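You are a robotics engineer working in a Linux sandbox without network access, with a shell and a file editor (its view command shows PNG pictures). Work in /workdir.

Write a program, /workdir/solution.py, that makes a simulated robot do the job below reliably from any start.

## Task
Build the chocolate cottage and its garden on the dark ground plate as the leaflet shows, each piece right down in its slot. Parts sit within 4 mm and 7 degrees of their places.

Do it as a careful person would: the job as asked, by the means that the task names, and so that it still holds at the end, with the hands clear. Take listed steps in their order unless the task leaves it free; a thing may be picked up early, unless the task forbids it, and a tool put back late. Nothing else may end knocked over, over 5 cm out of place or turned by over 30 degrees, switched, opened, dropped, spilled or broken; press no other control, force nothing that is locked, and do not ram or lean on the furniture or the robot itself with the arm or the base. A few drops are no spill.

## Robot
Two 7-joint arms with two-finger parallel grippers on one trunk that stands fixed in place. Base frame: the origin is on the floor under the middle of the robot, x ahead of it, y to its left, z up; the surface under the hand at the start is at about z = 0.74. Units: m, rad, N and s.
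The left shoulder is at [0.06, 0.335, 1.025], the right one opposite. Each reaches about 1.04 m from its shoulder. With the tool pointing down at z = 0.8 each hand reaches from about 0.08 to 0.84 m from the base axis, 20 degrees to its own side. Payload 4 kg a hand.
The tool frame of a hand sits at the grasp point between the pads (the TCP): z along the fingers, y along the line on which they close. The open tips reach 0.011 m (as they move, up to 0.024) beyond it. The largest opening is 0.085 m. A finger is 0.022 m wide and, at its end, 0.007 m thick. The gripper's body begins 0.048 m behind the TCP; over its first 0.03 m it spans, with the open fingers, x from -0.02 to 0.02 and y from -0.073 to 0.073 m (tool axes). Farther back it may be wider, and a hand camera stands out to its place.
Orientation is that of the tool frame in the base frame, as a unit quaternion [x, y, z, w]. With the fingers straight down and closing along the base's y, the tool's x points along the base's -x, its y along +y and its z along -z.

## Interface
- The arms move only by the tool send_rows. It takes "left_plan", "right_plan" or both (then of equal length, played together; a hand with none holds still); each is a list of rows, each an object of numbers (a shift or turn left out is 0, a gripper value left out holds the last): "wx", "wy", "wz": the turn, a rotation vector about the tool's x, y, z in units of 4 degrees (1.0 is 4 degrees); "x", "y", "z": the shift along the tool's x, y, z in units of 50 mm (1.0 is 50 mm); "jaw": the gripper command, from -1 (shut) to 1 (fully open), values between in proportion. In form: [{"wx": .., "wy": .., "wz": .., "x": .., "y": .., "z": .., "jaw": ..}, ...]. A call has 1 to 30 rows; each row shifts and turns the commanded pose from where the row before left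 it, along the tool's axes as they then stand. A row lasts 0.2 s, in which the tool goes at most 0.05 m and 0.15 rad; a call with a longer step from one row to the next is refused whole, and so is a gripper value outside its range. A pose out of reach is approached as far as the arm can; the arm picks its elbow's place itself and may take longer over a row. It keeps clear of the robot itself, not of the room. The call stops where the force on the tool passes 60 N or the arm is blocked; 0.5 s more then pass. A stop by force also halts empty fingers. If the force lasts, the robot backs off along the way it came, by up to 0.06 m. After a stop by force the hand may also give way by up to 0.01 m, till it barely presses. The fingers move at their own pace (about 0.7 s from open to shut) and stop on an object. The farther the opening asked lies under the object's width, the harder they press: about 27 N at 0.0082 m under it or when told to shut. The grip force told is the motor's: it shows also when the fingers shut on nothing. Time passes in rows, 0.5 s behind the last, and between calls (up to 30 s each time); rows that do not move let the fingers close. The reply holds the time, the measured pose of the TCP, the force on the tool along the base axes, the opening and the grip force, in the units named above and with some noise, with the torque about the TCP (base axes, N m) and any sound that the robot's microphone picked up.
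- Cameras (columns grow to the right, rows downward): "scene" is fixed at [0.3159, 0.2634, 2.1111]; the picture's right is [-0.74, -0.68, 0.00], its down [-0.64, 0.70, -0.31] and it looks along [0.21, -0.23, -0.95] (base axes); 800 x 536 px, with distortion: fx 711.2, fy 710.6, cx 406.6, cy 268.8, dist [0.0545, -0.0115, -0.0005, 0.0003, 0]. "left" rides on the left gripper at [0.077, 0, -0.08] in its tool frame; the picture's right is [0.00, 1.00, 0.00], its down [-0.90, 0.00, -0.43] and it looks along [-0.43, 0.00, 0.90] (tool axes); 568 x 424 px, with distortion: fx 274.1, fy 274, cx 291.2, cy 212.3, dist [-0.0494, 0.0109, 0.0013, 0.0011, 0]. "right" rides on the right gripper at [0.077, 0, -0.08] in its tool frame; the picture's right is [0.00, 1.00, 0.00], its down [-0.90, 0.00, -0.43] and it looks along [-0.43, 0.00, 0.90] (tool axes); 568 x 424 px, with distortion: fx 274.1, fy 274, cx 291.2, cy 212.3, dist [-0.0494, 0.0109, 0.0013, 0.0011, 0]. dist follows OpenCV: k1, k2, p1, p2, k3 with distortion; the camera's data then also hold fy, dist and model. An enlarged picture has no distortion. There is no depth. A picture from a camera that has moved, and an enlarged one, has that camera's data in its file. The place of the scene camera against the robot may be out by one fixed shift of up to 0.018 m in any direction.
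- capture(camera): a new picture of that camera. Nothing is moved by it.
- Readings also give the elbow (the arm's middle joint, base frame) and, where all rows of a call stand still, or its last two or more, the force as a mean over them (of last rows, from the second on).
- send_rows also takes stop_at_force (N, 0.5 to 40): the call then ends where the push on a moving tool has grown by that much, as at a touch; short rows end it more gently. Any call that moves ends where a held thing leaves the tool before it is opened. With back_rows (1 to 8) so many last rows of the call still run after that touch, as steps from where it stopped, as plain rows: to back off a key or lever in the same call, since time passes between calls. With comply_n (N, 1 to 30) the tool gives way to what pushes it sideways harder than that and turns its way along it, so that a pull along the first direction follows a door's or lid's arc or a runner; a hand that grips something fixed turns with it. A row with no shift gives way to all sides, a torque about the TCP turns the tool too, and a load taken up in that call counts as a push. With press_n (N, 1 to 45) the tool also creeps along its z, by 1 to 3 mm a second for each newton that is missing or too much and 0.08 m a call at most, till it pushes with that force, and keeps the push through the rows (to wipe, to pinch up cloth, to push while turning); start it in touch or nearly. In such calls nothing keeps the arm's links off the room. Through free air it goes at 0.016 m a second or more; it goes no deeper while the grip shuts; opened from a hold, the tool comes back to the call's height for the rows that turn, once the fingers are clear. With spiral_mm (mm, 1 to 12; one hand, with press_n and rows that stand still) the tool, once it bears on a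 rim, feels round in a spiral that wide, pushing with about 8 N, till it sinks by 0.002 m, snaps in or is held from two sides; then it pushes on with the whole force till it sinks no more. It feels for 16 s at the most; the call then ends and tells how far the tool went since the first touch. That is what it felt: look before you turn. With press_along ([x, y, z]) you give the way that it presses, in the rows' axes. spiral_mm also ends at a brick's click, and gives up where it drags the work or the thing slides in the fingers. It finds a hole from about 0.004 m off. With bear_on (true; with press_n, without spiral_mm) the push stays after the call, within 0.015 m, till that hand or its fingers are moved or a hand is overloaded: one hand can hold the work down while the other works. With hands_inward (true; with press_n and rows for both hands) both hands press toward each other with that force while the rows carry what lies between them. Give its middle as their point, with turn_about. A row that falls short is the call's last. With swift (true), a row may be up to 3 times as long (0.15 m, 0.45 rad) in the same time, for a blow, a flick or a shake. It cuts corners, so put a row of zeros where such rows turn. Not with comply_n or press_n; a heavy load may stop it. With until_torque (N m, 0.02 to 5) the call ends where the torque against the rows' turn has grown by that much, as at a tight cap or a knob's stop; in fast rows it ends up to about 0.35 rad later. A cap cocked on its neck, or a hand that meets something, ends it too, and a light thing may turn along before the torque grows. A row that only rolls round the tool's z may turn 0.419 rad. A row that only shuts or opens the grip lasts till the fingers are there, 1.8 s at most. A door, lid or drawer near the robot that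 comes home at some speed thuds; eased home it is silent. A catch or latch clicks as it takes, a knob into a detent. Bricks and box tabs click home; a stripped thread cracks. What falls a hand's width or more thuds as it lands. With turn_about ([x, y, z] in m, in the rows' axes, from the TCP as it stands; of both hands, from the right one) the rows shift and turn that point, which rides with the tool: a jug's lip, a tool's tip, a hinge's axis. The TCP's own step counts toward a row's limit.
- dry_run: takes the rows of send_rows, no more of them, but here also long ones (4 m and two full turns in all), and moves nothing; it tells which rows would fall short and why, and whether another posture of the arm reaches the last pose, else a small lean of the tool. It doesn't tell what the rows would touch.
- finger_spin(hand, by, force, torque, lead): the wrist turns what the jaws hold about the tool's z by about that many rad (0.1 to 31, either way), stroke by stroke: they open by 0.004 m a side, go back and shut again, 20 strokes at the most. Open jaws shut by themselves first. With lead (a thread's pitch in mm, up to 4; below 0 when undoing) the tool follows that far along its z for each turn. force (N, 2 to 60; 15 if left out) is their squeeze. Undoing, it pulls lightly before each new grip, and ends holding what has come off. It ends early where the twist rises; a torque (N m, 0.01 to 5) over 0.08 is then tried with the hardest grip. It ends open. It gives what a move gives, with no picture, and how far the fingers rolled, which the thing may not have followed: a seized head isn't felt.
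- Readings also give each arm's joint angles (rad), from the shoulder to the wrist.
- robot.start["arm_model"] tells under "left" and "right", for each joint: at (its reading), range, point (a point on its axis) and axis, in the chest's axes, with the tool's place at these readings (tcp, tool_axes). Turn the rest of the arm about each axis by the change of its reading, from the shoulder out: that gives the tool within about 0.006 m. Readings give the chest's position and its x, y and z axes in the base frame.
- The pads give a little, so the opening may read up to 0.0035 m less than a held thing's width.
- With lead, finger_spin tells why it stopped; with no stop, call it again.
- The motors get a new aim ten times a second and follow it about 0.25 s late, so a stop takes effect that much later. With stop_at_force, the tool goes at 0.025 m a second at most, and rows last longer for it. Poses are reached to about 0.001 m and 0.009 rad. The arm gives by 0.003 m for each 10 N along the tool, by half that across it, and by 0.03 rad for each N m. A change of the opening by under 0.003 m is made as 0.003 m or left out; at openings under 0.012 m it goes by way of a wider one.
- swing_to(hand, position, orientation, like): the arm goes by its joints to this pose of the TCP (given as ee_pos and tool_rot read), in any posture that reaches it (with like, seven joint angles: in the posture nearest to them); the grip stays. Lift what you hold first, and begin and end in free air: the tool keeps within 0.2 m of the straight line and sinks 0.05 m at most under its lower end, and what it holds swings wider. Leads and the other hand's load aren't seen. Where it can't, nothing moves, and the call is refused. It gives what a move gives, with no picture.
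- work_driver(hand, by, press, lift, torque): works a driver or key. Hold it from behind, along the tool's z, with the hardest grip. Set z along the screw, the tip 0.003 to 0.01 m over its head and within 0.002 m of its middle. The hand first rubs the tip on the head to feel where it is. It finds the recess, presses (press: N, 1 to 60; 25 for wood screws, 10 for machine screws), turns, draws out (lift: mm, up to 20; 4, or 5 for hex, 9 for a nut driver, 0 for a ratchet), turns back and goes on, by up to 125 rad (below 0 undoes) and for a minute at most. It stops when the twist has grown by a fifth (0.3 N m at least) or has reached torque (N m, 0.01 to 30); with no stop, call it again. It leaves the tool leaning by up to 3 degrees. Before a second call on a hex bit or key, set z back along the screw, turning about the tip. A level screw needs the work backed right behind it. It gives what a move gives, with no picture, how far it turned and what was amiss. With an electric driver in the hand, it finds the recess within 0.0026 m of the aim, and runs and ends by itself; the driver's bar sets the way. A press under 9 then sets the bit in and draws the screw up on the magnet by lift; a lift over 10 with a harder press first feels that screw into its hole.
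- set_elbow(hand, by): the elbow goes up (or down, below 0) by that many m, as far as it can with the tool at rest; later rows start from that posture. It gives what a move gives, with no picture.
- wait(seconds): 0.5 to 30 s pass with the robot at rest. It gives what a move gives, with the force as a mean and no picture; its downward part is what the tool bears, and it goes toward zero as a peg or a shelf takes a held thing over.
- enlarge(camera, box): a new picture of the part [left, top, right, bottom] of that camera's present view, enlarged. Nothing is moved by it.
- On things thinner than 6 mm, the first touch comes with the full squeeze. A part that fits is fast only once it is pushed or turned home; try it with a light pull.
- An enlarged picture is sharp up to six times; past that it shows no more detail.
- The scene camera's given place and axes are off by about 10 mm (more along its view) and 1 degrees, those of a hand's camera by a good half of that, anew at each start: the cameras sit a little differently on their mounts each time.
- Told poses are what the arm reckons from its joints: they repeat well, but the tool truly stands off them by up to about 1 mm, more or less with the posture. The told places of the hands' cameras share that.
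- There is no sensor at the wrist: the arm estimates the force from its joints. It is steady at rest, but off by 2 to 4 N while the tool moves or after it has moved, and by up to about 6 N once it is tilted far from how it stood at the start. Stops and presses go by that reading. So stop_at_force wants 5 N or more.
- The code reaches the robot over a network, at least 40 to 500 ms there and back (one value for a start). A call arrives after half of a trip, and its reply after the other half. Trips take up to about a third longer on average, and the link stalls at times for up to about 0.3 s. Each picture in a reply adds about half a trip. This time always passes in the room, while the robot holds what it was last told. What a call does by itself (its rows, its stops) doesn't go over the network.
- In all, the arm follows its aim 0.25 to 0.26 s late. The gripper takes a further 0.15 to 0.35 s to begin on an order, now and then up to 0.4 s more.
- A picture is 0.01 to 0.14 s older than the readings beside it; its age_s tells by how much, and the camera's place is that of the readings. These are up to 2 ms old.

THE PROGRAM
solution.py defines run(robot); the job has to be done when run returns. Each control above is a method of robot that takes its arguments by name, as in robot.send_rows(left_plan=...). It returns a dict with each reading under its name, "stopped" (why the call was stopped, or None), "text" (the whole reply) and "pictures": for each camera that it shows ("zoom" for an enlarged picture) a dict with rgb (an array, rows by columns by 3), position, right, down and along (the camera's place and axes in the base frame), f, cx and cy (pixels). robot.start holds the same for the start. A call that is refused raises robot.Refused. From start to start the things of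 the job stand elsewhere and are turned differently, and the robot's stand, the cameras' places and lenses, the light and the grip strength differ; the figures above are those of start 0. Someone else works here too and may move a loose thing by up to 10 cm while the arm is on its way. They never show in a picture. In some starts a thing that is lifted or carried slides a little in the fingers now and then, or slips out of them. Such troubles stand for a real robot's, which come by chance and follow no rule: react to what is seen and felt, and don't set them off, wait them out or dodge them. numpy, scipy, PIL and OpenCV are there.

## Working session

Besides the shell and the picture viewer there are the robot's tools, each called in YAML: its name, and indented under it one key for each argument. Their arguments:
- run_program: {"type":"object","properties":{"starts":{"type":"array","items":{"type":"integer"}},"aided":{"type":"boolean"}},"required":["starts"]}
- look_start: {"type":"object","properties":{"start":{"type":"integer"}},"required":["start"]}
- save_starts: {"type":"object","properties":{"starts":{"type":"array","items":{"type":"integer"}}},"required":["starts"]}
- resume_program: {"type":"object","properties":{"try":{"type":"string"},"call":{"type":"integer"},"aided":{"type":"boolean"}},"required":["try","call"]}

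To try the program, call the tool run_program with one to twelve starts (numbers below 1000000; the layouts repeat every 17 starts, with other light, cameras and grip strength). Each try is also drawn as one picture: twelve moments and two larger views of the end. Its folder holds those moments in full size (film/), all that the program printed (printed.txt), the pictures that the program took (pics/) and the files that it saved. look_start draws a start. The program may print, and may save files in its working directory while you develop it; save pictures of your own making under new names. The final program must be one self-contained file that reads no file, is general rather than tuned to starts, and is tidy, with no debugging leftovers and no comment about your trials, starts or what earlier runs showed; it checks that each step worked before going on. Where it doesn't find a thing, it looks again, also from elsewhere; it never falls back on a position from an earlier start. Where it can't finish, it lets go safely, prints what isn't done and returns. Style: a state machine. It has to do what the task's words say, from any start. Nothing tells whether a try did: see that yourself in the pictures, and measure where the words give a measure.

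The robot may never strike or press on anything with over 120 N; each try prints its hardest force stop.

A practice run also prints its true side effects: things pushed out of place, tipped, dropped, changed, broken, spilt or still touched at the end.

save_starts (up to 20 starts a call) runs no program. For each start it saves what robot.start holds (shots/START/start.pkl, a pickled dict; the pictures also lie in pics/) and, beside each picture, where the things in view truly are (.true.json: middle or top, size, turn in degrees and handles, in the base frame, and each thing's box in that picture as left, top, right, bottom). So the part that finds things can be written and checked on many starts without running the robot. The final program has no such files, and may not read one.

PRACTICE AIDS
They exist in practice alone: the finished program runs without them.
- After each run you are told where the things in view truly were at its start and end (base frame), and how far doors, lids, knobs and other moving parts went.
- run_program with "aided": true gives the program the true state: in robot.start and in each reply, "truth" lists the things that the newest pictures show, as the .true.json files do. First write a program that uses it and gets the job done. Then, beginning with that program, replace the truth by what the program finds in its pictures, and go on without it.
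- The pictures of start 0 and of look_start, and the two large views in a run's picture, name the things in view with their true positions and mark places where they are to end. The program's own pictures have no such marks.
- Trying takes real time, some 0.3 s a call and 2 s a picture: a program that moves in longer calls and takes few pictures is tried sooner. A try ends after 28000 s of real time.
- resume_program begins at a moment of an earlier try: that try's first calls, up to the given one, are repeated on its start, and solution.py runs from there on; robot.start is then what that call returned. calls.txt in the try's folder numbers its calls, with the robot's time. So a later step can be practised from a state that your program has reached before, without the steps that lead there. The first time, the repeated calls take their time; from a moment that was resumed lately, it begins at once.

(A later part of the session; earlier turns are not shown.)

```bash
cd /workdir && cat src/f_plan.py src/f_plan2.py
```

```text
# ---------------------------------------------------------------- planning grips

PICK_GAP, RELEASE_GAP = 6 * MM, 3.5 * MM       # between each open jaw and the part
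LEAST_ROOMS = (1.2 * MM, 0.3 * MM, -0.4 * MM)  # between the hand and other things, as far as need drives it
AMPLE_ROOM = 6 * MM
ACROSS = 0.17                                  # farther than this past the middle, a hand is on the other arm's side


@dataclass
class Grips:
    """Poses of the tool in a part's frame, with the part's width between the jaws and a cost for each."""
    tools: np.ndarray
    widths: np.ndarray
    costs: np.ndarray


def pinch_grips(kind, axis, width, across, along):
    """Every way to lay the pads on one pair of faces: from all sides, and from shallow to deep."""
    plane = pose(np.c_[X, Z, -Y], (0, 0, kind.shape.middle[2])) if axis is Z else pose(np.c_[np.cross(axis, Z), axis, Z])
    u, v = (np.linspace(a, b, round((b - a) / 1.5) + 1) * MM for a, b in (across, along))
    patch = np.array(list(product(u, [0], v)))
    patch = patch[kind.shape.distance(apply(plane, patch + Y * (width / 2 - 1.2) * MM), MM) <= 0.01 * MM]
    centre = apply(inv(plane), kind.shape.middle)
    enough = min(0.3 * len(patch), 110) if len(u) > 1 else min(0.9 * len(patch), 9)
    found = []
    for degrees in range(0, 360, 15):
        facing = turn(Y, degrees)
        x, _, z = apply(inv(facing), patch).T
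        grid = np.array(list(product(np.arange(x.min() - 8 * MM, x.max() + 9 * MM, (4 if len(u) > 1 else 2) * MM),
                                     np.arange(z.min() + 2 * MM, z.max() + 20 * MM, 1.5 * MM))))
        aside, depth = np.abs(x - grid[:, :1]), grid[:, 1:] - z
        under = (aside < 11 * MM) & (depth > 0)
        hold = np.clip(np.minimum(11 * MM - aside, depth) / (3 * MM), 0, 1).sum(1) / enough
        deepest = np.where(aside < 13 * MM, depth, 0).max(1)
        for (gx, gz), share, inside, deep in zip(*(v[(hold > 0.22) & (deepest < 26 * MM)] for v in (grid, hold, under, deepest))):
            lever = np.linalg.norm((patch[inside].mean(0) - centre) * ((40, 0, 40) if kind.soft else (18, 0, 2.4)))
            shallow = 0.6 * max(1 - deep / (22 * MM), 0)
            cost = 3 * max(1 - share, 0) ** 2 + lever + shallow + 0.5 * (kind.pinches[0][0] is not axis)
            tool = plane @ facing @ shift((gx, 0, gz - tip_reach(width * MM)))
            found += [(tool, width * MM, cost), (tool @ turn(Z, 180), width * MM, cost)]
    return found


@lru_cache(maxsize=None)
def grips_of(kind):
    return Grips(*map(np.array, zip(*[grip for pinch in kind.pinches for grip in pinch_grips(kind, *pinch)])))


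@dataclass
class Way:
    """How a hand visits a part: it hovers above it, and when empty it comes and goes by way of a step back."""
    part: np.ndarray
    grip: np.ndarray
    width: float
    back: float
    rise: float
    posture: np.ndarray

    def tool(self, kind, part):
        """The tool's pose for the part as it now stands."""
        return kind.nearest(part, self.part) @ self.grip


class Visit:
    """What it costs one arm to take a part at a pose, or leave it there, for each grip; worked out as needed."""

    def __init__(self, arm, kind, grips, part, things, gap_, rise, least):
        self.model, self.kind, self.grips, self.things = arm.model, kind, grips, things
        self.gap, self.rise, self.least = gap_, rise, least
        self.parts, self.ways = part @ kind.symmetries, {}
        self.tools = tools = self.parts[None] @ grips.tools[:, None]
        spare = np.minimum(self.model.spare_reach(tools), self.model.spare_reach(raised(tools, rise)))
        along = tools[..., :3, 2]
        outward = unit((part[:3, 3] - self.model.shoulder) * (1, 1, 0))
        costs = 0.35 * (np.arccos(np.clip(-along[..., 2], -1, 1)) / (45 * DEG)) ** 2 + 1.5 * np.maximum(-tools[..., 2, 0], 0)
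        costs += 2 * np.maximum(1 - spare / 0.06, 0) ** 2 + np.maximum(-along @ outward, 0)
        costs += 0.3 * np.maximum(self.model.side * along[..., 1], 0) + 0.1 * (1 - tools[..., :3, 0] @ outward)
        costs += 5 * max(-self.model.side * part[1, 3] - ACROSS, 0)
        self.costs = np.where((spare > 0.008 + 3 * least) & (along[..., 2] < 0.05), costs, np.inf)
        self.best = self.costs.min(1)

    def way(self, g):
        return self.ways.get((g, self.costs[g].argmin()))

    def refine(self, g):
        """Tests the most promising turn of the part for grip g, and rules out all that would fail likewise."""
        s = self.costs[g].argmin()
        if self.way(g) or not np.isfinite(self.costs[g, s]):
            return
        tool, width = self.tools[g, s], self.grips.widths[g]
        room, back, failures = self._room(tool, width)
        tracks = [] if failures else self.model.postures([raised(tool, self.rise), raised(tool, self.rise / 2), tool])
        if tracks:
            self.ways[g, s] = Way(self.parts[s], self.grips.tools[g], width, back, self.rise, tracks[0][1][0])
            extra = 1.6 * (1 - room / AMPLE_ROOM) ** 2 + tracks[0][0] + 3 * back
            self.costs[g] += [extra if k == s else 0 if (g, k) in self.ways else min(extra, 0.6) for k in range(len(self.parts))]
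        else:
            self.costs[g, s] = np.inf
            rest = np.isfinite(self.costs) & (self.grips.widths == width)[:, None]
            failures = failures or [lambda tools: np.abs(tools - tool).max((1, 2)) < 0.01]
            self.costs[rest] += np.where(np.all([fails(self.tools[rest]) for fails in failures], axis=0), np.inf, 0)
        self.best = self.costs.min(1)

    def _room(self, tool, width):
        """The hand's room and its step back; or else tests for the tool poses that fail as this one does."""
        wide, room = width + 2 * self.gap, AMPLE_ROOM
        for opening, heights in ((wide, (0,)), (width, (0, 8, 20, 40))):
            spare, fails = self._sweep(tool, opening, [(0, h * MM) for h in heights], self.things, self.least)
            room = min(room, spare)
            if room <= self.least:
                return room, 0, [fails]
        exits, everything = [], self.things + [Thing(self.kind.shape, self.parts[0])]
        for back in (0, 0.035):
            moves = [(back * k / 3, 0) for k in (1, 2, 3) if back] + [(back, h * MM) for h in (8, 16, 26, 40, 70)]
            least = self.least if back else max(self.least, min(room - MM, 2.5 * MM))
            spare, fails = self._sweep(tool, wide, moves, everything, least)
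            if spare > least:
                return min(room, spare + 2.5 * MM), back, []
            exits.append(fails)
        return room, 0, exits

    @staticmethod
    def _sweep(tool, opening, moves, things, least):
        def moved(tools, back, height):
            return raised(tools @ shift(-back * Z), height)

        points = hand_at(opening).skin
        cloud = swept(points, [moved(tool, *move) for move in moves])
        room = distances(cloud.reshape(-1, 3), things, AMPLE_ROOM).reshape(len(moves), -1)
        worst = room.min(1).argmin()
        hitting = np.argsort(room[worst])[:(room[worst] <= least).sum() or 1]
        witnesses = points[hitting[::len(hitting) // 3 + 1]]
        return room.min(), lambda tools: clearance(witnesses, moved(tools, *moves[worst]), things, AMPLE_ROOM) <= least


def serves(visits, g):
    """Whether grip g, once tested, serves each of the visits."""
    for visit in visits:
        visit.refine(g)
        if not visit.way(g):
            return False
    return True


def least_cost(grips, visits):
    """No grip serves all the visits at less."""
    return (grips.costs + sum(visit.best for visit in visits)).min()


def cheapest_grip(costs, visits, patience=600):
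    """The grip that serves all the visits at about the least cost, with that cost."""
    tested = []
    for count in range(patience):
        totals = costs + sum(visit.best for visit in visits)
        g = totals.argmin()
        if not np.isfinite(totals[g]) or (tested and min(tested)[0] < totals[g] + 0.02 * len(tested) + count / 300):
            break
        if serves(visits, g):
            tested.append((costs[g] + sum(visit.best[g] for visit in visits), g))
    return min(tested, default=(np.inf, None))


PASS_BACK = 0.07        # how far from its grip a hand waits in a hand-over


def hands_fit(kind, grips, widths, least=4 * MM):
    """Whether each hand can come and go, open, while the other one holds the part."""
    for hand, other in OTHER.items():
        path = [grips[hand] @ shift(-Z * back * MM) for back in (0, 12, 25, 45)]
        wide = hand_at(widths[hand] + 2 * PICK_GAP).skin
        if (clearance(wide, path, [Thing(hand_at(widths[other]), grips[other])], 6 * MM).min() < least
                or clearance(wide, path, [Thing(kind.shape, np.eye(4))], 3 * MM).min() < least / 2):
            return False
    return True


@dataclass
class Meeting:
    """The part's pose in a hand-over, the grips on it, and for each arm its postures while it waits and while it grips."""
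    cost: float
    part: np.ndarray
    grips: dict
    postures: dict


def meeting(kind, grips, widths, near, arms, relief):
    """Where both hands are at ease with these grips, near those postures, and low over a place where a fall does little harm."""
    left, right = grips["left"], grips["right"]
    apart = unit(left[:3, 2] - right[:3, 2])
    between = pose(aimed(apart, left[:3, 2] + right[:3, 2] + 0.01 * left[:3, 0]), (left[:3, 3] + right[:3, 3]) / 2)
    places = np.array(list(product(np.arange(0.53, 0.72, 0.045), np.arange(-0.16, 0.17, 0.04), range(-60, 300, 30))))
    parts = np.array([pose(aimed(-Y, spin(Y * dip * DEG) @ X), (x, y, 0)) for x, y, dip in places]) @ inv(between)
    points = [swept(hand_at(FULL_OPENING).corners[::3], [grip, grip @ shift(-PASS_BACK * Z)]).reshape(-1, 3) for grip in grips.values()]
    points += [apply(grip, sway(kind.shape, inv(grip), widths[hand])) for hand, grip in grips.items()]
    parts[:, 2, 3] += CARRY_ROOM + 0.01 - relief.room(swept(np.vstack(points), parts))
    middles = apply(parts, kind.shape.middle)
    costs = relief.harm(middles) + 3 * (middles[:, 2] - relief.level) + 2 * np.abs(middles[:, 1])
    for hand, arm in arms.items():
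        tools = parts @ grips[hand]
        costs += 0.2 * Rotation.from_matrix(arm.model.forward(near[hand])[0][0, :3, :3].T @ tools[:, :3, :3]).magnitude()
        costs += np.where(arm.model.spare_reach(tools) > 0.04, np.maximum(-tools[:, 0, 2], 0), np.inf)
    tried = np.zeros(len(costs))
    for _ in range(14):
        k, postures, strains = (costs + tried).argmin(), {}, 0
        for hand, arm in arms.items() if np.isfinite(costs[k]) else ():
            tracks = arm.model.postures([parts[k] @ grips[hand] @ shift(-PASS_BACK * Z), parts[k] @ grips[hand]])
            tracks = [(strain + 0.15 * np.abs(track[0] - near[hand]).max(), track) for strain, track in tracks if strain < 1.5]
            if not tracks:
                break
            strain, postures[hand] = min(tracks, key=lambda entry: entry[0])
            strains += strain
        if len(postures) == 2:
            return Meeting((costs[k] + strains) / 2, parts[k], grips, postures)
        tried += 2 * np.exp(-(((places - places[k]) / (0.08, 0.15, 30)) ** 2).sum(1))
    return None


def cheapest_pass(arms, giver, given, give_visits, taking, relief, patience=500):
    """The cheapest way to hand the part over so that the other hand can make its visit: cost, both grips, meeting."""
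    kind, taken, taker = taking.kind, taking.grips, OTHER[giver]
    crossed = kind.turns % 4 == 0
    offered = turn(Z, 90 * crossed) @ given.tools

    def costs():
        return given.costs + sum(visit.best for visit in give_visits), taken.costs + taking.best

    rows, columns = (np.nonzero(np.isfinite(v))[0] for v in costs())
    rows, columns = (np.random.default_rng(0).permutation(v)[:1500] for v in (rows, columns))
    pairs = 1 + offered[rows, :3, 2] @ taken.tools[columns, :3, 2].T
    pairs = np.where(pairs < 1.55, 0.8 * np.maximum(pairs - 0.7, 0), np.inf)
    for depth, apart in [(15, 30), (-10, 48), (-60, 95)][2 * (crossed and taken.widths[0] > 0.03):]:
        here, there = (apply(T, Z * depth * MM) for T in (offered[rows], taken.tools[columns]))
        pairs[cdist(here, there) < apart * MM] = np.inf
    for _ in range(patience if pairs.size else 0):
        giving, taking_costs = costs()
        totals = pairs + giving[rows, None] + taking_costs[columns]
        i, j = np.unravel_index(totals.argmin(), totals.shape)
        g, t = rows[i], columns[j]
        if not np.isfinite(totals[i, j]):
            break
        tested = all(visit.way(g) for visit in give_visits) and taking.way(t)
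        if not (serves(give_visits, g) and serves([taking], t) and tested):
            continue
        grips, widths = {giver: offered[g], taker: taken.tools[t]}, {giver: given.widths[g], taker: taken.widths[t]}
        near = {giver: give_visits[0].way(g).posture if give_visits else arms[giver].joints, taker: taking.way(t).posture}
        fitting = hands_fit(kind, grips, widths)
        place = fitting and meeting(kind, grips, widths, near, arms, relief)
        if place:
            return totals[i, j] + place.cost, g, t, place
        alike = [np.abs(T - T[k]).max((1, 2)) < (0.05 if fitting else 3.5 * MM) for T, k in ((offered[rows], i), (taken.tools[columns], j))]
        pairs[np.ix_(*alike)] = np.inf
    return np.inf, None, None, None


# ---------------------------------------------------------------- planning a piece's way

GOOD_COST, PASS_COST, RELAY_COST, GUESS_COST = 2.3, 1.8, 1.0, 10


@dataclass
class Plan:
    """Which hand takes a piece and how, where it is handed over if at all, and how it is set in its seat or on the table."""
    cost: float
    piece: Thing
    picker: Arm
    pick: Way
    placer: Arm
    place: Way
    meeting: Meeting = None
    relayed: bool = False


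def cheapest(plans):
    return min(filter(None, plans), key=lambda plan: plan.cost, default=None)


def price(plan):
    return plan.cost if plan else np.inf


class Planner:
    """Finds how a piece gets to a seat. A start is an arm, the grips open to it, and the visit it has to make first, if any."""

    def __init__(self, cell, piece, seat, least):
        self.cell, self.piece, self.seat, self.least = cell, piece, seat, least
        self.grips, self.others = grips_of(piece.kind), [thing for thing in cell.things if thing is not piece]
        self.relief = Relief(self.others, cell.plate, cell.level)
        self.placing = {arm: self.visit(arm, self.grips, seat) for arm in cell.arms.values()}

    def plan(self):
        """By one hand, by way of the table or by a hand-over, whichever costs least; None if nothing serves."""
        starts = [(arm, Grips(inv(self.piece.local)[None], np.array([arm.width]), np.zeros(1)), [])
                  for arm in self.placing if arm.load is self.piece] or self.starts(self.piece.pose)
        best = cheapest(self.direct(*start, self.seat) for start in starts)
        picking = min(cheapest_grip(grips.costs, visits)[0] for _, grips, visits in starts)
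        placing = min(cheapest_grip(self.grips.costs, [visit])[0] for visit in self.placing.values())
        if price(best) > picking + placing + PASS_COST + 0.7:
            best = cheapest([best] + [self.passed(*start) for start in starts])
        if price(best) > picking + placing + RELAY_COST + 1.5:
            best = cheapest([best, self.relayed(starts, placing, price(best))])
        return best

    def visit(self, arm, grips, part):
        corners, seated = apply(part, self.piece.shape.corners), part is self.seat
        tops = [thing.corners[:, 2].max() for thing in self.others if np.linalg.norm(thing.middle - part[:3, 3]) < 0.14]
        rise = max(max(tops, default=0) + 0.02 - corners[:, 2].min(), 0.04 if seated else 0.07)
        things = self.others + [self.cell.table, self.cell.backdrop(corners)]
        least = self.least if grips is self.grips else min(self.least, 0)
        return Visit(arm, self.piece.kind, grips, part, things, RELEASE_GAP if seated else PICK_GAP, rise, least)

    def starts(self, part):
        return [(arm, self.grips, [self.visit(arm, self.grips, part)]) for arm in self.placing]

    def direct(self, arm, grips, picking, goal):
        leaving = self.placing[arm] if picking and goal is self.seat else self.visit(arm, grips, goal)
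        cost, g = cheapest_grip(grips.costs, picking + [leaving])
        return None if g is None else Plan(cost, self.piece, arm, picking[0].way(g) if picking else None, arm, leaving.way(g))

    def passed(self, arm, grips, picking):
        taker = self.cell.other(arm)
        cost, g, t, place = cheapest_pass(self.cell.arms, arm.hand, grips, picking, self.placing[taker], self.relief)
        return place and Plan(cost + PASS_COST, self.piece, arm, picking[0].way(g) if picking else None,
                              taker, self.placing[taker].way(t), place)

    def depots(self):
        """Poses in which the piece may rest on free parts of the table, each with the cost of its place."""
        kind, level = self.piece.kind, self.cell.level
        spots = np.array(list(product(np.arange(0.5, 0.8, 0.01), np.arange(-0.55, 0.55, 0.01), [level + 4 * MM])))
        costs = self.relief.harm(spots) + 3 * np.maximum(np.abs(spots[:, 1]) - 0.12, 0) + 3 * np.maximum(spots[:, 0] - 0.68, 0)
        ranks = costs + 30 * (0.06 - distances(spots, self.others, 0.06))
        for _ in range(5):
            k = ranks.argmin()
            ranks[np.linalg.norm(spots - spots[k], axis=1) < 0.06] = np.inf
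            for rest in kind.rests:
                for heading in np.arange(0, 360 / (1 + kind.alike_upside_down if rest % 180 else kind.turns), 20):
                    depot = kind.levelled(shift(spots[k] * (1, 1, 0)) @ kind.resting(rest, heading, level))
                    distance, angle = gap(kind.nearest(depot, self.piece.pose), self.piece.pose)
                    if (distance > 0.03 or angle > 0.7) and clearance(kind.shape.skin, depot, self.others, 0.01)[0] > 6 * MM:
                        yield costs[k], depot

    def relayed(self, starts, placing, budget):
        """The cheapest plan that sets the piece down where it can be gripped anew, counting the way on from there."""
        options, best = [], None
        for harm, depot in self.depots():
            again = self.starts(depot)
            guess = GUESS_COST + placing + min(least_cost(grips, picking) for _, grips, picking in again)
            onward = min(guess, *(least_cost(grips, picking + [self.placing[arm]]) for arm, grips, picking in again))
            for arm, grips, picking in starts:
                first = least_cost(grips, picking + [self.visit(arm, grips, depot)])
                options.append((RELAY_COST + harm + first + onward, harm, guess, depot, (arm, grips, picking)))
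        for count, (bound, harm, guess, depot, start) in enumerate(sorted(options, key=lambda option: option[0])[:60]):
            if bound + 0.05 * count >= min(budget, price(best)):
                break
            plan = self.direct(*start, depot)
            if plan:
                onward = cheapest(self.direct(*again, self.seat) for again in self.starts(depot))
                plan.cost, plan.relayed = plan.cost + RELAY_COST + harm + min(price(onward), guess), True
                best = cheapest([best, plan])
        return best
```

```bash
cd /workdir && cat src/g_route.py; sed -n 1,170p src/h_cell.py
```

```text
# ---------------------------------------------------------------- ways through the air

CARRY_ROOM = 0.025      # between a carried piece, however it may come to hang, and what lies under it


class Relief:
    """For each square centimetre of the bench, how high things stand near it and how much harm a fall there may do."""

    def __init__(self, things, plate, level):
        self.level, size = level, np.add(self.cells(BENCH[1]), 1)
        heights, crowd = np.full(size, level), np.zeros(size)
        for thing in things:
            points = apply(thing.pose, thing.shape.skin)
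            np.maximum.at(heights, self.cells(points), points[:, 2])
            np.maximum.at(crowd, self.cells(points), bool(thing.kind.pinches) * (1 if thing.parent is plate else 0.3))
        front = min(thing.corners[:, 0].min() for thing in things if not thing.kind.pinches)
        ahead = BENCH[0, 0] + 0.01 * np.arange(size[0])[:, None]
        self.heights = maximum_filter(heights, 5)
        self.harms = gaussian_filter(maximum_filter(crowd, 5), 3) + 10 * np.maximum(ahead - 0.76, 0)
        self.harms += np.interp(ahead - front, (-0.12, -0.02, 0.03, 0.08, 0.13), (5, 3, 1, 0.25, 0))

    @staticmethod
    def cells(points):
        return tuple(np.rint((np.clip(points[..., k], *BENCH[:, k]) - BENCH[0, k]) / 0.01).astype(int) for k in (0, 1))

    def room(self, clouds):
        """How far each cloud of points stays above the things."""
        return (clouds[..., 2] - self.heights[self.cells(clouds)]).min(-1)

    def harm(self, points):
        return self.harms[self.cells(points)]


class Router:
    """Ways for one arm that keep clear of the things and the other arm; swings keep above a floor as well."""

    LEDGES = ((0, 0), (0, 0.05), (0.05, 0.05), (0.02, 0.13), (0.11, 0.11))      # higher, and nearer to the shoulder

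    def __init__(self, arm, other, things, floor):
        self.model, self.outline, self.envelope, self.floor = arm.model, arm.outline, arm.envelope, floor
        self.other = other.body
        self.things = things + self.other

    def line_is_clear(self, A, B):
        room = clearance(self.outline, [A] + line(A, B, 0.015, 0.08), self.things, 12 * MM)
        return room.min() > min(room[0], room[-1], 11 * MM) - MM

    def arms_are_apart(self, postures, tools, least=0.02):
        return (distances(self.model.bones(postures), self.other, 0.08).min() > 0.07
                and clearance(self.outline, tools, self.other, 0.03).min() > least)

    def is_high(self, cloud):
        return cloud[..., 2].min() > self.floor - 0.008

    def swing_is_clear(self, a, b):
        postures = np.linspace(a, b, 3 + int(np.abs(b - a).max() / 0.07))
        tools = self.model.forward(postures)[0]
        places, cloud = tools[:, :3, 3], swept(self.envelope, tools)
        sinks = min(places[0, 2], places[-1, 2]) - places[:, 2].min()
        strays = cdist(places, np.linspace(places[0], places[-1], 20)).min(1).max()
        bulges = cloud[..., 0].max() - max(cloud[[0, -1], :, 0].max(), 0.8)
        return (sinks < 0.04 and strays < 0.17 and bulges < 0.025 and self.is_high(cloud)
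                and cloud[..., 0].min() > 0.17 and self.arms_are_apart(postures, tools))

    def ledges(self, tool, posture):
        """Poses, with postures, in a straight line from this one, at which a swing may begin or end."""
        lack = max(self.floor - apply(tool, self.envelope)[:, 2].min(), 0)
        homeward, found = unit((self.model.shoulder - tool[:3, 3]) * (1, 1, 0)), []
        for higher, nearer in self.LEDGES:
            ledge = shift(Z * (lack + higher) + homeward * nearer) @ tool
            if not lack + higher + nearer:
                found.append((tool, posture))
            elif self.model.spare_reach(ledge) > 0.012 and self.line_is_clear(tool, ledge):
                found += [(ledge, q) for q in self.model.solve(ledge, posture)]
        return found

    def route(self, tool, posture, goal, last, detour=False):
        """Legs of (pose, posture to swing to or None for a straight line); None where there is no way."""
        if np.abs(last - posture).max() < 0.35 and self.line_is_clear(tool, goal):
            return [(goal, None)]
        pairs = sorted(product(self.ledges(tool, posture), self.ledges(goal, last)),
                       key=lambda pair: gap(tool, pair[0][0])[0] + gap(goal, pair[1][0])[0])
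        for by_rest in (True,) if detour else (False, True):
            for (out, a), (back, b) in pairs:
                stops = [a] + [self.model.rest((a[6] + b[6]) / 2)] * by_rest + [b]
                if all(self.swing_is_clear(*ends) for ends in zip(stops, stops[1:])):
                    swings = [(self.model.forward(q)[0][0], q) for q in stops[1:-1]] + [(back, b)]
                    return [(out, None)] * (out is not tool) + swings + [(goal, None)] * (back is not goal)
        return None


class Carrier(Router):
    """Ways in short swings that keep a load low, and over places where a fall would do little harm."""

    def __init__(self, arm, other, things, floor, relief):
        super().__init__(arm, other, things, floor)
        self.relief, self.middle = relief, apply(arm.load.local, arm.load.shape.middle)

    def is_high(self, cloud):
        return self.relief.room(cloud).min() > CARRY_ROOM - 0.012

    def route(self, tool, posture, goal, last, detour=False):
        """The way ends above the goal where the load could touch something there, were it to slide."""
        start, end = apply(np.array([tool, goal]), self.middle)
        count = 1 + detour + round(max(np.linalg.norm(end - start) / 0.13, np.abs(last - posture).max()))
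        share = np.linspace(0, 1, 4 * count + 1)[:, None]
        seeds = posture + (last - posture) * share
        turned = self.model.forward(seeds)[0]
        bends = product(np.arange(-0.12, 0.13, 0.04), np.arange(-0.12, 0.13, 0.04), [0]) if count > 1 else [(0, 0, 0)]
        tracks = [start + (end - start) * share + 4 * share * (1 - share) * bend for bend in bends]
        tracks.sort(key=lambda track: self.relief.harm(track).mean() + 2 * np.linalg.norm(np.diff(track, axis=0), axis=1).sum())
        for track, extra in product(tracks[:20], (0, 0.04)):
            tools = turned.copy()
            tools[:, :3, 3] += track - apply(turned, self.middle)
            needed = tools[:, 2, 3] + CARRY_ROOM - self.relief.room(swept(self.envelope, tools))
            stops = tools[::4].copy()
            stops[:, 2, 3] = maximum_filter(needed, 9)[::4] + extra
            stops[[0, -1], 2, 3] = np.maximum(stops[[0, -1], 2, 3], tools[[0, -1], 2, 3])
            postures = self.model.solve(stops, seeds[::4])
            if (len(postures) == len(stops) and np.isfinite(self.model.strain(postures[1:])).all()
                    and all(self.swing_is_clear(*ends) for ends in zip(postures, postures[1:]))):
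                arrival = raised(goal, max(needed[-1] - goal[2, 3], 0))
                return ([(stops[0], None)] * bool(stops[0, 2, 3] > tool[2, 3] + 4 * MM) + list(zip(stops[1:], postures[1:]))
                        + [(arrival, None)] * bool(stops[-1, 2, 3] > arrival[2, 3] + MM))
        return None


def lookout(arm, focus, distance, elevation, azimuth, roll=0):
    """The tool pose from which the camera looks at the focus; the azimuth counts from the robot to the arm's side."""
    toward = turn(Z, -arm.side * azimuth) @ turn(Y, elevation) @ shift(-distance * X) @ pose(np.c_[Y, Z, X])
    return shift(focus) @ toward @ turn(Z, roll) @ inv(arm.mount.local)


# ---------------------------------------------------------------- the work cell

TABLE_HEIGHT = 0.74
HEADROOM = 0.14         # nothing on the table stands higher, but for the leaflet at its back
TABLE = Shape([box((400, 1300), (-800, 800), (-40, 0), "table", exact=False)])
BACKDROP = Shape([plank([(0, 0), (160, 340), (400, 340), (400, 0)], 800, "table", exact=False)])
MOUNT_DOUBT, STATION_DOUBT = (6, 6, 6, 0.6, 0.6, 0.6), (0.8, 0.8, 0.8, 0.15, 0.15, 0.15)
SURE, CERTAIN = 0.7, 0.85       # the share of its edges that a thing has to show to be found again, or at first

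# Doubts about the place of a piece that should stand in its seat or its rack, in the piece's axes.
MISFITS = [(0, (0.6, 0.6, 0.4, 0.4, 0.4, 1), 0), (0.1, (2, 2, 2, 2, 2, 3), 0), (0.17, (4, 4, 6, 10, 6, 6), 0)]


def halo(shape, T, margin):
    """Corners of a box round the shape at this pose."""
    return apply(T, shape.frame + np.sign(shape.frame - shape.middle) * margin)


class Cell:
    """The two arms and what is known of the things on the table."""

    def __init__(self, robot):
        self.rig = Rig(robot)
        self.arms = {hand: Arm(self.rig, hand) for hand in HANDS}
        self.table = Thing(TABLE, shift(Z * TABLE_HEIGHT))
        self.missing = [Thing(kind.shape, np.eye(4), kind=kind) for kind in [PLATE, *RACKS, *LOOSE]]
        self.plate, self.strays, self.doubt = self.missing[0], set(), MOUNT_DOUBT
        self.inventory = self.missing + [Thing(kind.shape, standing(x, y, RACK_FLOOR), root, kind)
                                         for root in self.missing for kind, x, y in RACKS.get(root.kind, ())]

    @property
    def things(self):
        """All that stands on the table at a known place."""
        return [t for t in self.inventory if t.chain[0] in self.inventory and t.chain[0] not in self.missing]

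    @property
    def level(self):
        return self.table.pose[2, 3]

    @property
    def floor(self):
        return self.level + HEADROOM

    def family(self, root):
        return [thing for thing in self.inventory if root in thing.chain]

    def other(self, arm):
        return self.arms[OTHER[arm.hand]]

    def backdrop(self, points):
        """A leaning wall right behind the plate and these points, where the leaflet may stand."""
        return Thing(BACKDROP, shift((np.vstack([points, self.plate.corners])[:, 0].max() + 0.025, 0, self.level)))

    def lose(self, thing, astray=False):
        """Forgets where the thing is. A stray may lie anyhow, and is taken before the others of its kind."""
        thing.put(thing.pose)
        self.missing.append(thing)
        self.strays |= {thing} if astray else set()

    # ------------------------------------------------------------ moving

    def router(self, arm, low=False):
        scene = arm, self.other(arm), self.things + [self.table], self.floor
        return Carrier(*scene, Relief(self.things, self.plate, self.level)) if low else Router(*scene)

    def reach(self, arm, goal, posture, apart=0.02, low=False):
        """Takes the tool to the goal if there is a way, and if the other hand is so far from it."""
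        hems_in = -arm.side * goal[1, 3] > ACROSS and not self.is_parked(self.other(arm))
        if hems_in or not self.router(arm).arms_are_apart(posture, [goal], apart):
            return False
        detour, departed = False, False
        for _ in range(4):
            legs = self.router(arm, low).route(arm.tool, arm.joints, goal, posture, detour)
            if legs is None:
                break
            if legs[0][1] is None and len(legs) > 1 and not departed:
                arm.go(legs[0][0])
                departed = True
                continue
            try:
                for target, q in legs:
                    arm.go(target) if q is None else arm.swing(target, q)
                return True
            except Refusal:
                detour = True
        return False

    def travel(self, arm, goal, posture):
        """Takes the tool to the goal, with a load low if it can; the other arm makes way if it has to."""
        other = self.other(arm)
        if arm.side * (other.tool[1, 3] - goal[1, 3]) > 0.03:
            self.park(other)
        for low in (True, False) if arm.load else (False,):
            if self.reach(arm, goal, posture, low=low) or self.park(other) and self.reach(arm, goal, posture, low=low):
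                return
        if not (self.park(arm) and self.park(other) and self.reach(arm, goal, posture)):
            raise Setback(f"the {arm.hand} arm finds no free way")

    @staticmethod
    def is_parked(arm):
        return np.abs(arm.model.rest(arm.joints[6]) - arm.joints).max() < 0.2

    def park(self, arm):
        posture = arm.model.rest(arm.joints[6])
        return self.is_parked(arm) or self.reach(arm, arm.model.forward(posture)[0][0], posture)

    def easiest(self, arm, tool):
        """The posture for a tool pose that is least awkward and least far, with its cost."""
        options = [(strain + 0.2 * np.abs(track[0] - arm.joints).max(), track[0]) for strain, track in arm.model.postures([tool])]
        return min(options, key=lambda option: option[0], default=(np.inf, None))

    def face(self, arm, focus, distance, elevation, azimuth, rolls=(0, 60, -60)):
        """Points the arm's camera at the focus, about as asked; false if it can't."""
        options, outline = [], arm.outline
        for lower, roll in product((0, 10, 20), rolls):
            tools = [lookout(arm, focus, distance + more, elevation - lower, azimuth, roll) for more in (0, 0.025, 0.05)]
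            for tool in [tool for tool in tools if apply(tool, outline)[:, 2].min() > self.floor][:1]:
                cost, posture = self.easiest(arm, tool) if arm.model.spare_reach(tool) > 0.025 else (np.inf, None)
                options += [(cost + lower / 10 + 0.4 * bool(roll), tool, posture)] * (posture is not None)
        return any(self.reach(arm, tool, posture) or self.park(self.other(arm)) and self.reach(arm, tool, posture)
                   for _, tool, posture in sorted(options, key=lambda option: option[0])[:3])

    def lay_down(self, arm):
        """Lowers the load, however it is held, onto a free part of the table, and lets it go."""
        piece, points, relief = arm.load, arm.outline, Relief(self.things, self.plate, self.level)
        middle, lowest = piece.middle, apply(arm.tool, points)[:, 2].min()
        places = np.array(list(product(np.arange(0.52, 0.8, 0.02), np.arange(-0.5, 0.51, 0.02))))
        for place in places[np.argsort(relief.harm(places) + 2 * np.linalg.norm(places - middle[:2], axis=1))]:
            spot = shift(np.r_[place - middle[:2], self.level - lowest]) @ arm.tool
            above = raised(spot, HEADROOM)
            if arm.model.spare_reach(np.array([spot, above])).min() > 0.02:
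                room = clearance(points, line(above, spot), self.things, 0.02).min()
                posture = self.easiest(arm, above)[1] if room > 0.015 else None
                if posture is not None:
                    self.travel(arm, above, posture)
                    arm.way_out = 0.03, above[2, 3]
                    arm.set_down(spot)
                    self.lose(piece, astray=True)
                    return arm.withdraw()
        raise Setback("there is no room to lay the piece down")

    def doubt_meter(self, holder, part):
        """A function that tells how unsure the load's corners are at this pose, for a pose of the watching hand."""
        arm, ghost = self.other(holder), Thing(holder.load.shape, part).loosen((1, 1, 1, 1, 1, 1))
        tool = part @ inv(holder.load.local)
        things = self.things + holder.forearm_at(tool) + [Thing(hand_at(holder.opening), tool)]
        known = information(holder.sight(tool, things, 2), ghost) + np.diag((4 * ghost.spread) ** -2.0)
        known[5, 5] += 1e6 * (holder.load.kind.turns == ROUND)
        levers = [np.c_[np.eye(3), np.cross(corner - ghost.middle, np.eye(3))] for corner in apply(part, ghost.shape.frame)]

        def doubt(spot):
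            covariance = np.linalg.inv(known + information(arm.sight(spot, things + [Thing(hand_at(arm.opening), spot)], 2), ghost))
            return np.sqrt(max(np.trace(lever @ covariance @ lever.T) for lever in levers))
        return doubt

    def watch(self, holder, part, path):
        """Brings the free hand to where its camera tells most about the load, here and at that pose, clear of the path."""
        arm, shape = self.other(holder), holder.load.shape
        busy = [Thing(hand_at(holder.opening + 2 * RELEASE_GAP), T) for T in path] + holder.forearm_at(path[0]) + holder.body
        there, here = self.doubt_meter(holder, part), self.doubt_meter(holder, holder.load.pose)
        outline, options = arm.outline, []
        spots = [lookout(arm, apply(part, shape.middle), *angles) for angles in product((0.23, 0.3), (30, 44, 60), range(-60, 121, 20))]
        for spot in [arm.tool] + spots:
            sight = arm.sight(spot, [])
            if (arm.model.spare_reach(spot) > 0.03 and apply(spot, outline)[:, 2].min() > self.floor - 0.005
                    and sight.shows(sight.project(halo(shape, part, 0.03))[0]).all()
                    and clearance(outline, spot, busy + [self.backdrop(part[:3, 3])], 0.04)[0] > 0.03):
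                options.append(((there(spot) + 0.1 * here(spot)) / (0.3 * MM) + 0.3 * bool(gap(spot, arm.tool)[0] > MM), spot))
```

```bash
cd /workdir && sed -n 171,400p src/h_cell.py
```

```text
        options = sorted(options, key=lambda option: option[0])[:12]
        options = [(cost + extra / 2, spot, q) for cost, spot in options for extra, q in [self.easiest(arm, spot)] if q is not None]
        for _, spot, posture in sorted(options, key=lambda option: option[0]):
            staying = gap(spot, arm.tool)[0] < MM
            if distances(arm.model.bones(arm.joints if staying else posture), busy, 0.09).min() > 0.08:
                if staying or self.reach(arm, spot, posture):
                    return
        if not self.park(arm):
            raise Setback(f"the {arm.hand} hand cannot make way")

    # ------------------------------------------------------------ looking

    def look(self, arm, around=None):
        view = arm.view(self.things + [part for each in self.arms.values() for part in each.body], around)
        view.station.free(self.doubt, arm.mount.local)
        return view

    def register(self, views, root, spread, without=None):
        """Finds a thing that stands on the table anew, near its known place; gives the share of its edges seen."""
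        family = [thing for thing in self.family(root) if thing is not without]
        fit(views, [root.loosen((spread, spread, 0, 0, 0, spread * 0.9))], family, rounds=0)
        for view in views:
            fit([view], [view.station], family, rounds=0)
        fit(views, [root] + [view.station for view in views], family, searches=0)
        return support(views, family)

    def find_plate(self, views, spread):
        if not views or self.register(views, self.plate, spread) < SURE - 0.1:
            self.lose(self.plate)
            raise Setback("the plate is not where it was")

    def look_round(self, spots, distance, count, around=None):
        """Views from the places that show most of the spots, and from different sides."""
        focus, views, seen = spots.mean(0), [], []

        def shown(sight):
            eye = sight.pose[:3, 3]
            free = cast(sight.things, eye, unit(spots - eye))[0] > np.linalg.norm(spots - eye, axis=1) - 2 * MM
            return unit(eye - focus), free & sight.shows(sight.project(spots)[0])

        def gain(option):
            arm, tool, _ = option
            way, worth = shown(arm.sight(tool, self.things + self.other(arm).body))
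            for earlier, old in seen:
                worth = worth * np.where(old, 0.1 + 0.5 * min(np.linalg.norm(way - earlier), 1), 1)
            return worth.sum() * (1 if -arm.side * tool[1, 3] < ACROSS else 0.4)

        options = [(arm, lookout(arm, focus, distance, *angles), angles) for arm in self.arms.values() if not arm.load
                   for angles in product((35, 55, 78), range(-60, 121, 30))]
        options = [(arm, tool, angles) for arm, tool, angles in options if arm.model.spare_reach(tool) > 0.025]
        for _ in range(min(count + 6, len(options))):
            arm, _, angles = options.pop(np.argmax([gain(option) for option in options]))
            arm.set_jaws(FULL_OPENING)
            if self.face(arm, focus, distance, *angles):
                views.append(self.look(arm, around))
                fit(views[-1:], [views[-1].station], self.things, rounds=1)
                seen.append(shown(views[-1]))
                if len(views) == count:
                    break
        return views

    def close_looks(self, piece, count, margin=0.03):
        spots = apply(piece.pose, piece.shape.speckle[0][:150])
        return self.look_round(spots, 0.25, count, halo(piece.shape, piece.pose, margin))

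    def recheck(self, piece, place, views):
        """Fits a piece anew, in doubt also from elsewhere; unless it is at this place, it is taken as lost."""
        place = piece.kind.nearest(place, piece.pose)
        for last in (False, True):
            piece.put(place, piece.parent)
            views = views + (self.close_looks(piece, 2) if last else [])
            refind(views, piece.free(np.zeros(6)), MISFITS)
            share, count = agreement(views, [piece])
            if piece.kind.sits_at(piece.pose, place) and (share > 0.5 and count > 15 or last and (share > 0.35 or count <= 15)):
                piece.put(blend(place, piece.pose, 0.6), piece.parent)
                return True
        self.lose(piece, astray=True)
        return False

    def review(self, views, things):
        """Rechecks the pieces that the views don't show as they should."""
        for thing in things:
            share, count = agreement(views, [thing])
            if thing.kind.pinches and share < 0.5 and count > 30:
                self.recheck(thing, thing.pose, [])

    def identify(self, arm, view, root):
        """Places a missing thing if the view shows it resting as usual, and a close look bears that out."""
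        family = self.family(root)
        for poses in guesses(view, root.kind, self.level)[:3]:
            if view.shows(view.project(apply(poses[0], root.shape.skin))[0]).mean() < 0.85:
                continue
            close, verdicts = self.look(arm, halo(root.shape, poses[0], 0.02)), []
            for T in poses:
                root.put(T)
                close.station.change = np.zeros(6)
                fit([close], [root.loosen((6, 6, 0, 0, 0, 7)), close.station], family, searches=2)
                verdicts.append((support([close], family) * (exposure(close, family) > 0.65), root.pose))
            share, T = max(verdicts, key=lambda verdict: verdict[0])
            if share > CERTAIN:
                root.put(T)
                self.missing.remove(root)
                view.things += family
                for thing in self.things:
                    if thing.parent is None and thing.kind in LOOSE and thing is not root:
                        if distances(thing.corners, family, MM).min() < -2 * MM:
                            self.lose(thing)
                return

    def search(self, wanted):
        """Looks from one place after another for things that rest as usual; pieces that don't show so are strays."""
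        last = [t.middle[:2] for t in wanted if t.middle[2] > self.level - 0.1] or [(0.7, 0)] * (self.plate in wanted)
        places = [(y >= 0, x, y, 65, 20) for x, y in last[:1]] + [(y < 0, x, y, 55, 50) for x, y in last[:1]]
        places += [(left, x, y if left else -y, elevation, azimuth) for x, y, elevation, azimuth in (
            (0.7, 0.33, 65, 0), (0.8, 0.15, 55, 40), (0.8, 0.48, 55, -20), (0.6, 0.1, 75, 60), (0.6, 0.5, 75, -30),
            (0.88, 0.3, 50, 10)) for left in (True, False)]
        for left, x, y, elevation, azimuth in places:
            if not set(wanted) & set(self.missing):
                return
            arm = self.arms["left" if left else "right"]
            if not arm.load:
                arm.set_jaws(FULL_OPENING)
                if self.face(arm, np.array([x, y, self.level]), 0.36, elevation, azimuth):
                    view = self.look(arm)
                    for root in [thing for thing in wanted if thing in self.missing]:
                        self.identify(arm, view, root)
        for thing in set(wanted) & set(self.missing):
            if not thing.kind.pinches:
                raise Setback(f"the {thing.kind.name} is not found")
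            self.strays.add(thing)

    def pin_down(self, piece, T):
        """Looks closely at where a stray may be; if it is there, places it and gives the views."""
        piece.put(T)
        views, span, verdicts = self.close_looks(piece, 3), piece.shape.radius + 0.015, [(0, T)]
        low = np.maximum(piece.middle - span, (-1, -1, self.level))
        for score, T in likely_poses(views, piece.kind, low, piece.middle + span)[:5] if len(views) > 1 else ():
            piece.put(piece.kind.levelled(T))
            fit(views, [piece.loosen((2, 2, 2, 4, 4, 4))], [piece], searches=2)
            sunk = max(-distances(apply(piece.pose, piece.shape.skin), self.things + [self.table], MM).min() - 2 * MM, 0)
            verdicts.append((support(views, [piece]) + min(2 * score, 0.3) - min(30 * sunk, 0.2), piece.pose))
        share, T = max(verdicts, key=lambda verdict: verdict[0])
        if share < SURE:
            return []
        piece.put(piece.kind.levelled(T))
        under = [base for base in self.things if not base.kind.pinches and np.isfinite(cast([base], piece.middle, -Z[None])[0][0])]
        piece.put(piece.pose, *under[:1])
        self.missing.remove(piece)
        return views

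    def hunt(self, piece):
        """Finds a stray however it lies, beginning where it was last, and makes sure of the pieces near it."""
        last = np.clip(piece.middle[:2], *BENCH + [(0.14, 0.1), (-0.2, -0.1)])
        grounds = sorted(product((0.6, 0.8), np.arange(-0.48, 0.49, 0.24)), key=lambda place: np.linalg.norm(place - last))
        for place in [last, *np.array(grounds)]:
            spots = np.array([(*place + step, self.level + 0.02) for step in product(np.linspace(-0.13, 0.13, 11), repeat=2)])
            views, tried = self.look_round(spots, 0.32, 3), []
            low, high = np.r_[place - 0.2, self.level], np.r_[place + 0.2, self.floor]
            for score, T in likely_poses(views, piece.kind, low, high) if len(views) > 1 else ():
                middle = apply(T, piece.shape.middle)
                if score > 0.02 and len(tried) < 3 and all(np.linalg.norm(middle - old) > 0.03 for old in tried):
                    tried.append(middle)
                    close = self.pin_down(piece, T)
                    for view in views + close if close else ():
                        view.things.append(piece)
                    if close:
                        near = [thing for thing in self.things if cdist([thing.middle[:2]], [last, middle[:2]]).min() < 0.15]
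                        return self.review(views + close, [thing for thing in near if thing is not piece])
        piece.put(shift(np.r_[last, self.level]))
        raise Setback(f"the {piece.kind.name} is not found")

    def calibrate(self):
        """Finds how the hands' cameras sit, and the table's height, from views of the plate."""
        views = []
        for arm in self.arms.values():
            before = len(views)
            for elevation, azimuth, roll in ((62, 10, 0), (42, -25, 0), (62, 10, -115), (42, 75, 0)):
                if self.face(arm, self.plate.middle, 0.29, elevation, azimuth, [roll * arm.side]):
                    view = self.look(arm)
                    fit([view], [view.station.allow((8, 8, 8, 1, 1, 1))], [self.plate], searches=2)
                    if agreement([view], [self.plate])[0] > SURE:
                        views.append(view)
            if len(views) - before < 3:
                self.lose(self.plate)
                raise Setback(f"the {arm.hand} camera does not show the plate where it was")
            self.park(arm)
        frames = [arm.mount.free(MOUNT_DOUBT) for arm in self.arms.values()] + [self.plate.loosen((10, 10, 3, 0, 0, 2))]
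        fit(views, frames + [view.station.allow((0.5, 0.5, 0.5, 0.08, 0.08, 0.08)) for view in views], [self.plate], 0, 3)
        self.table.put(shift(Z * self.plate.pose[2, 3]))
        self.doubt = STATION_DOUBT
```

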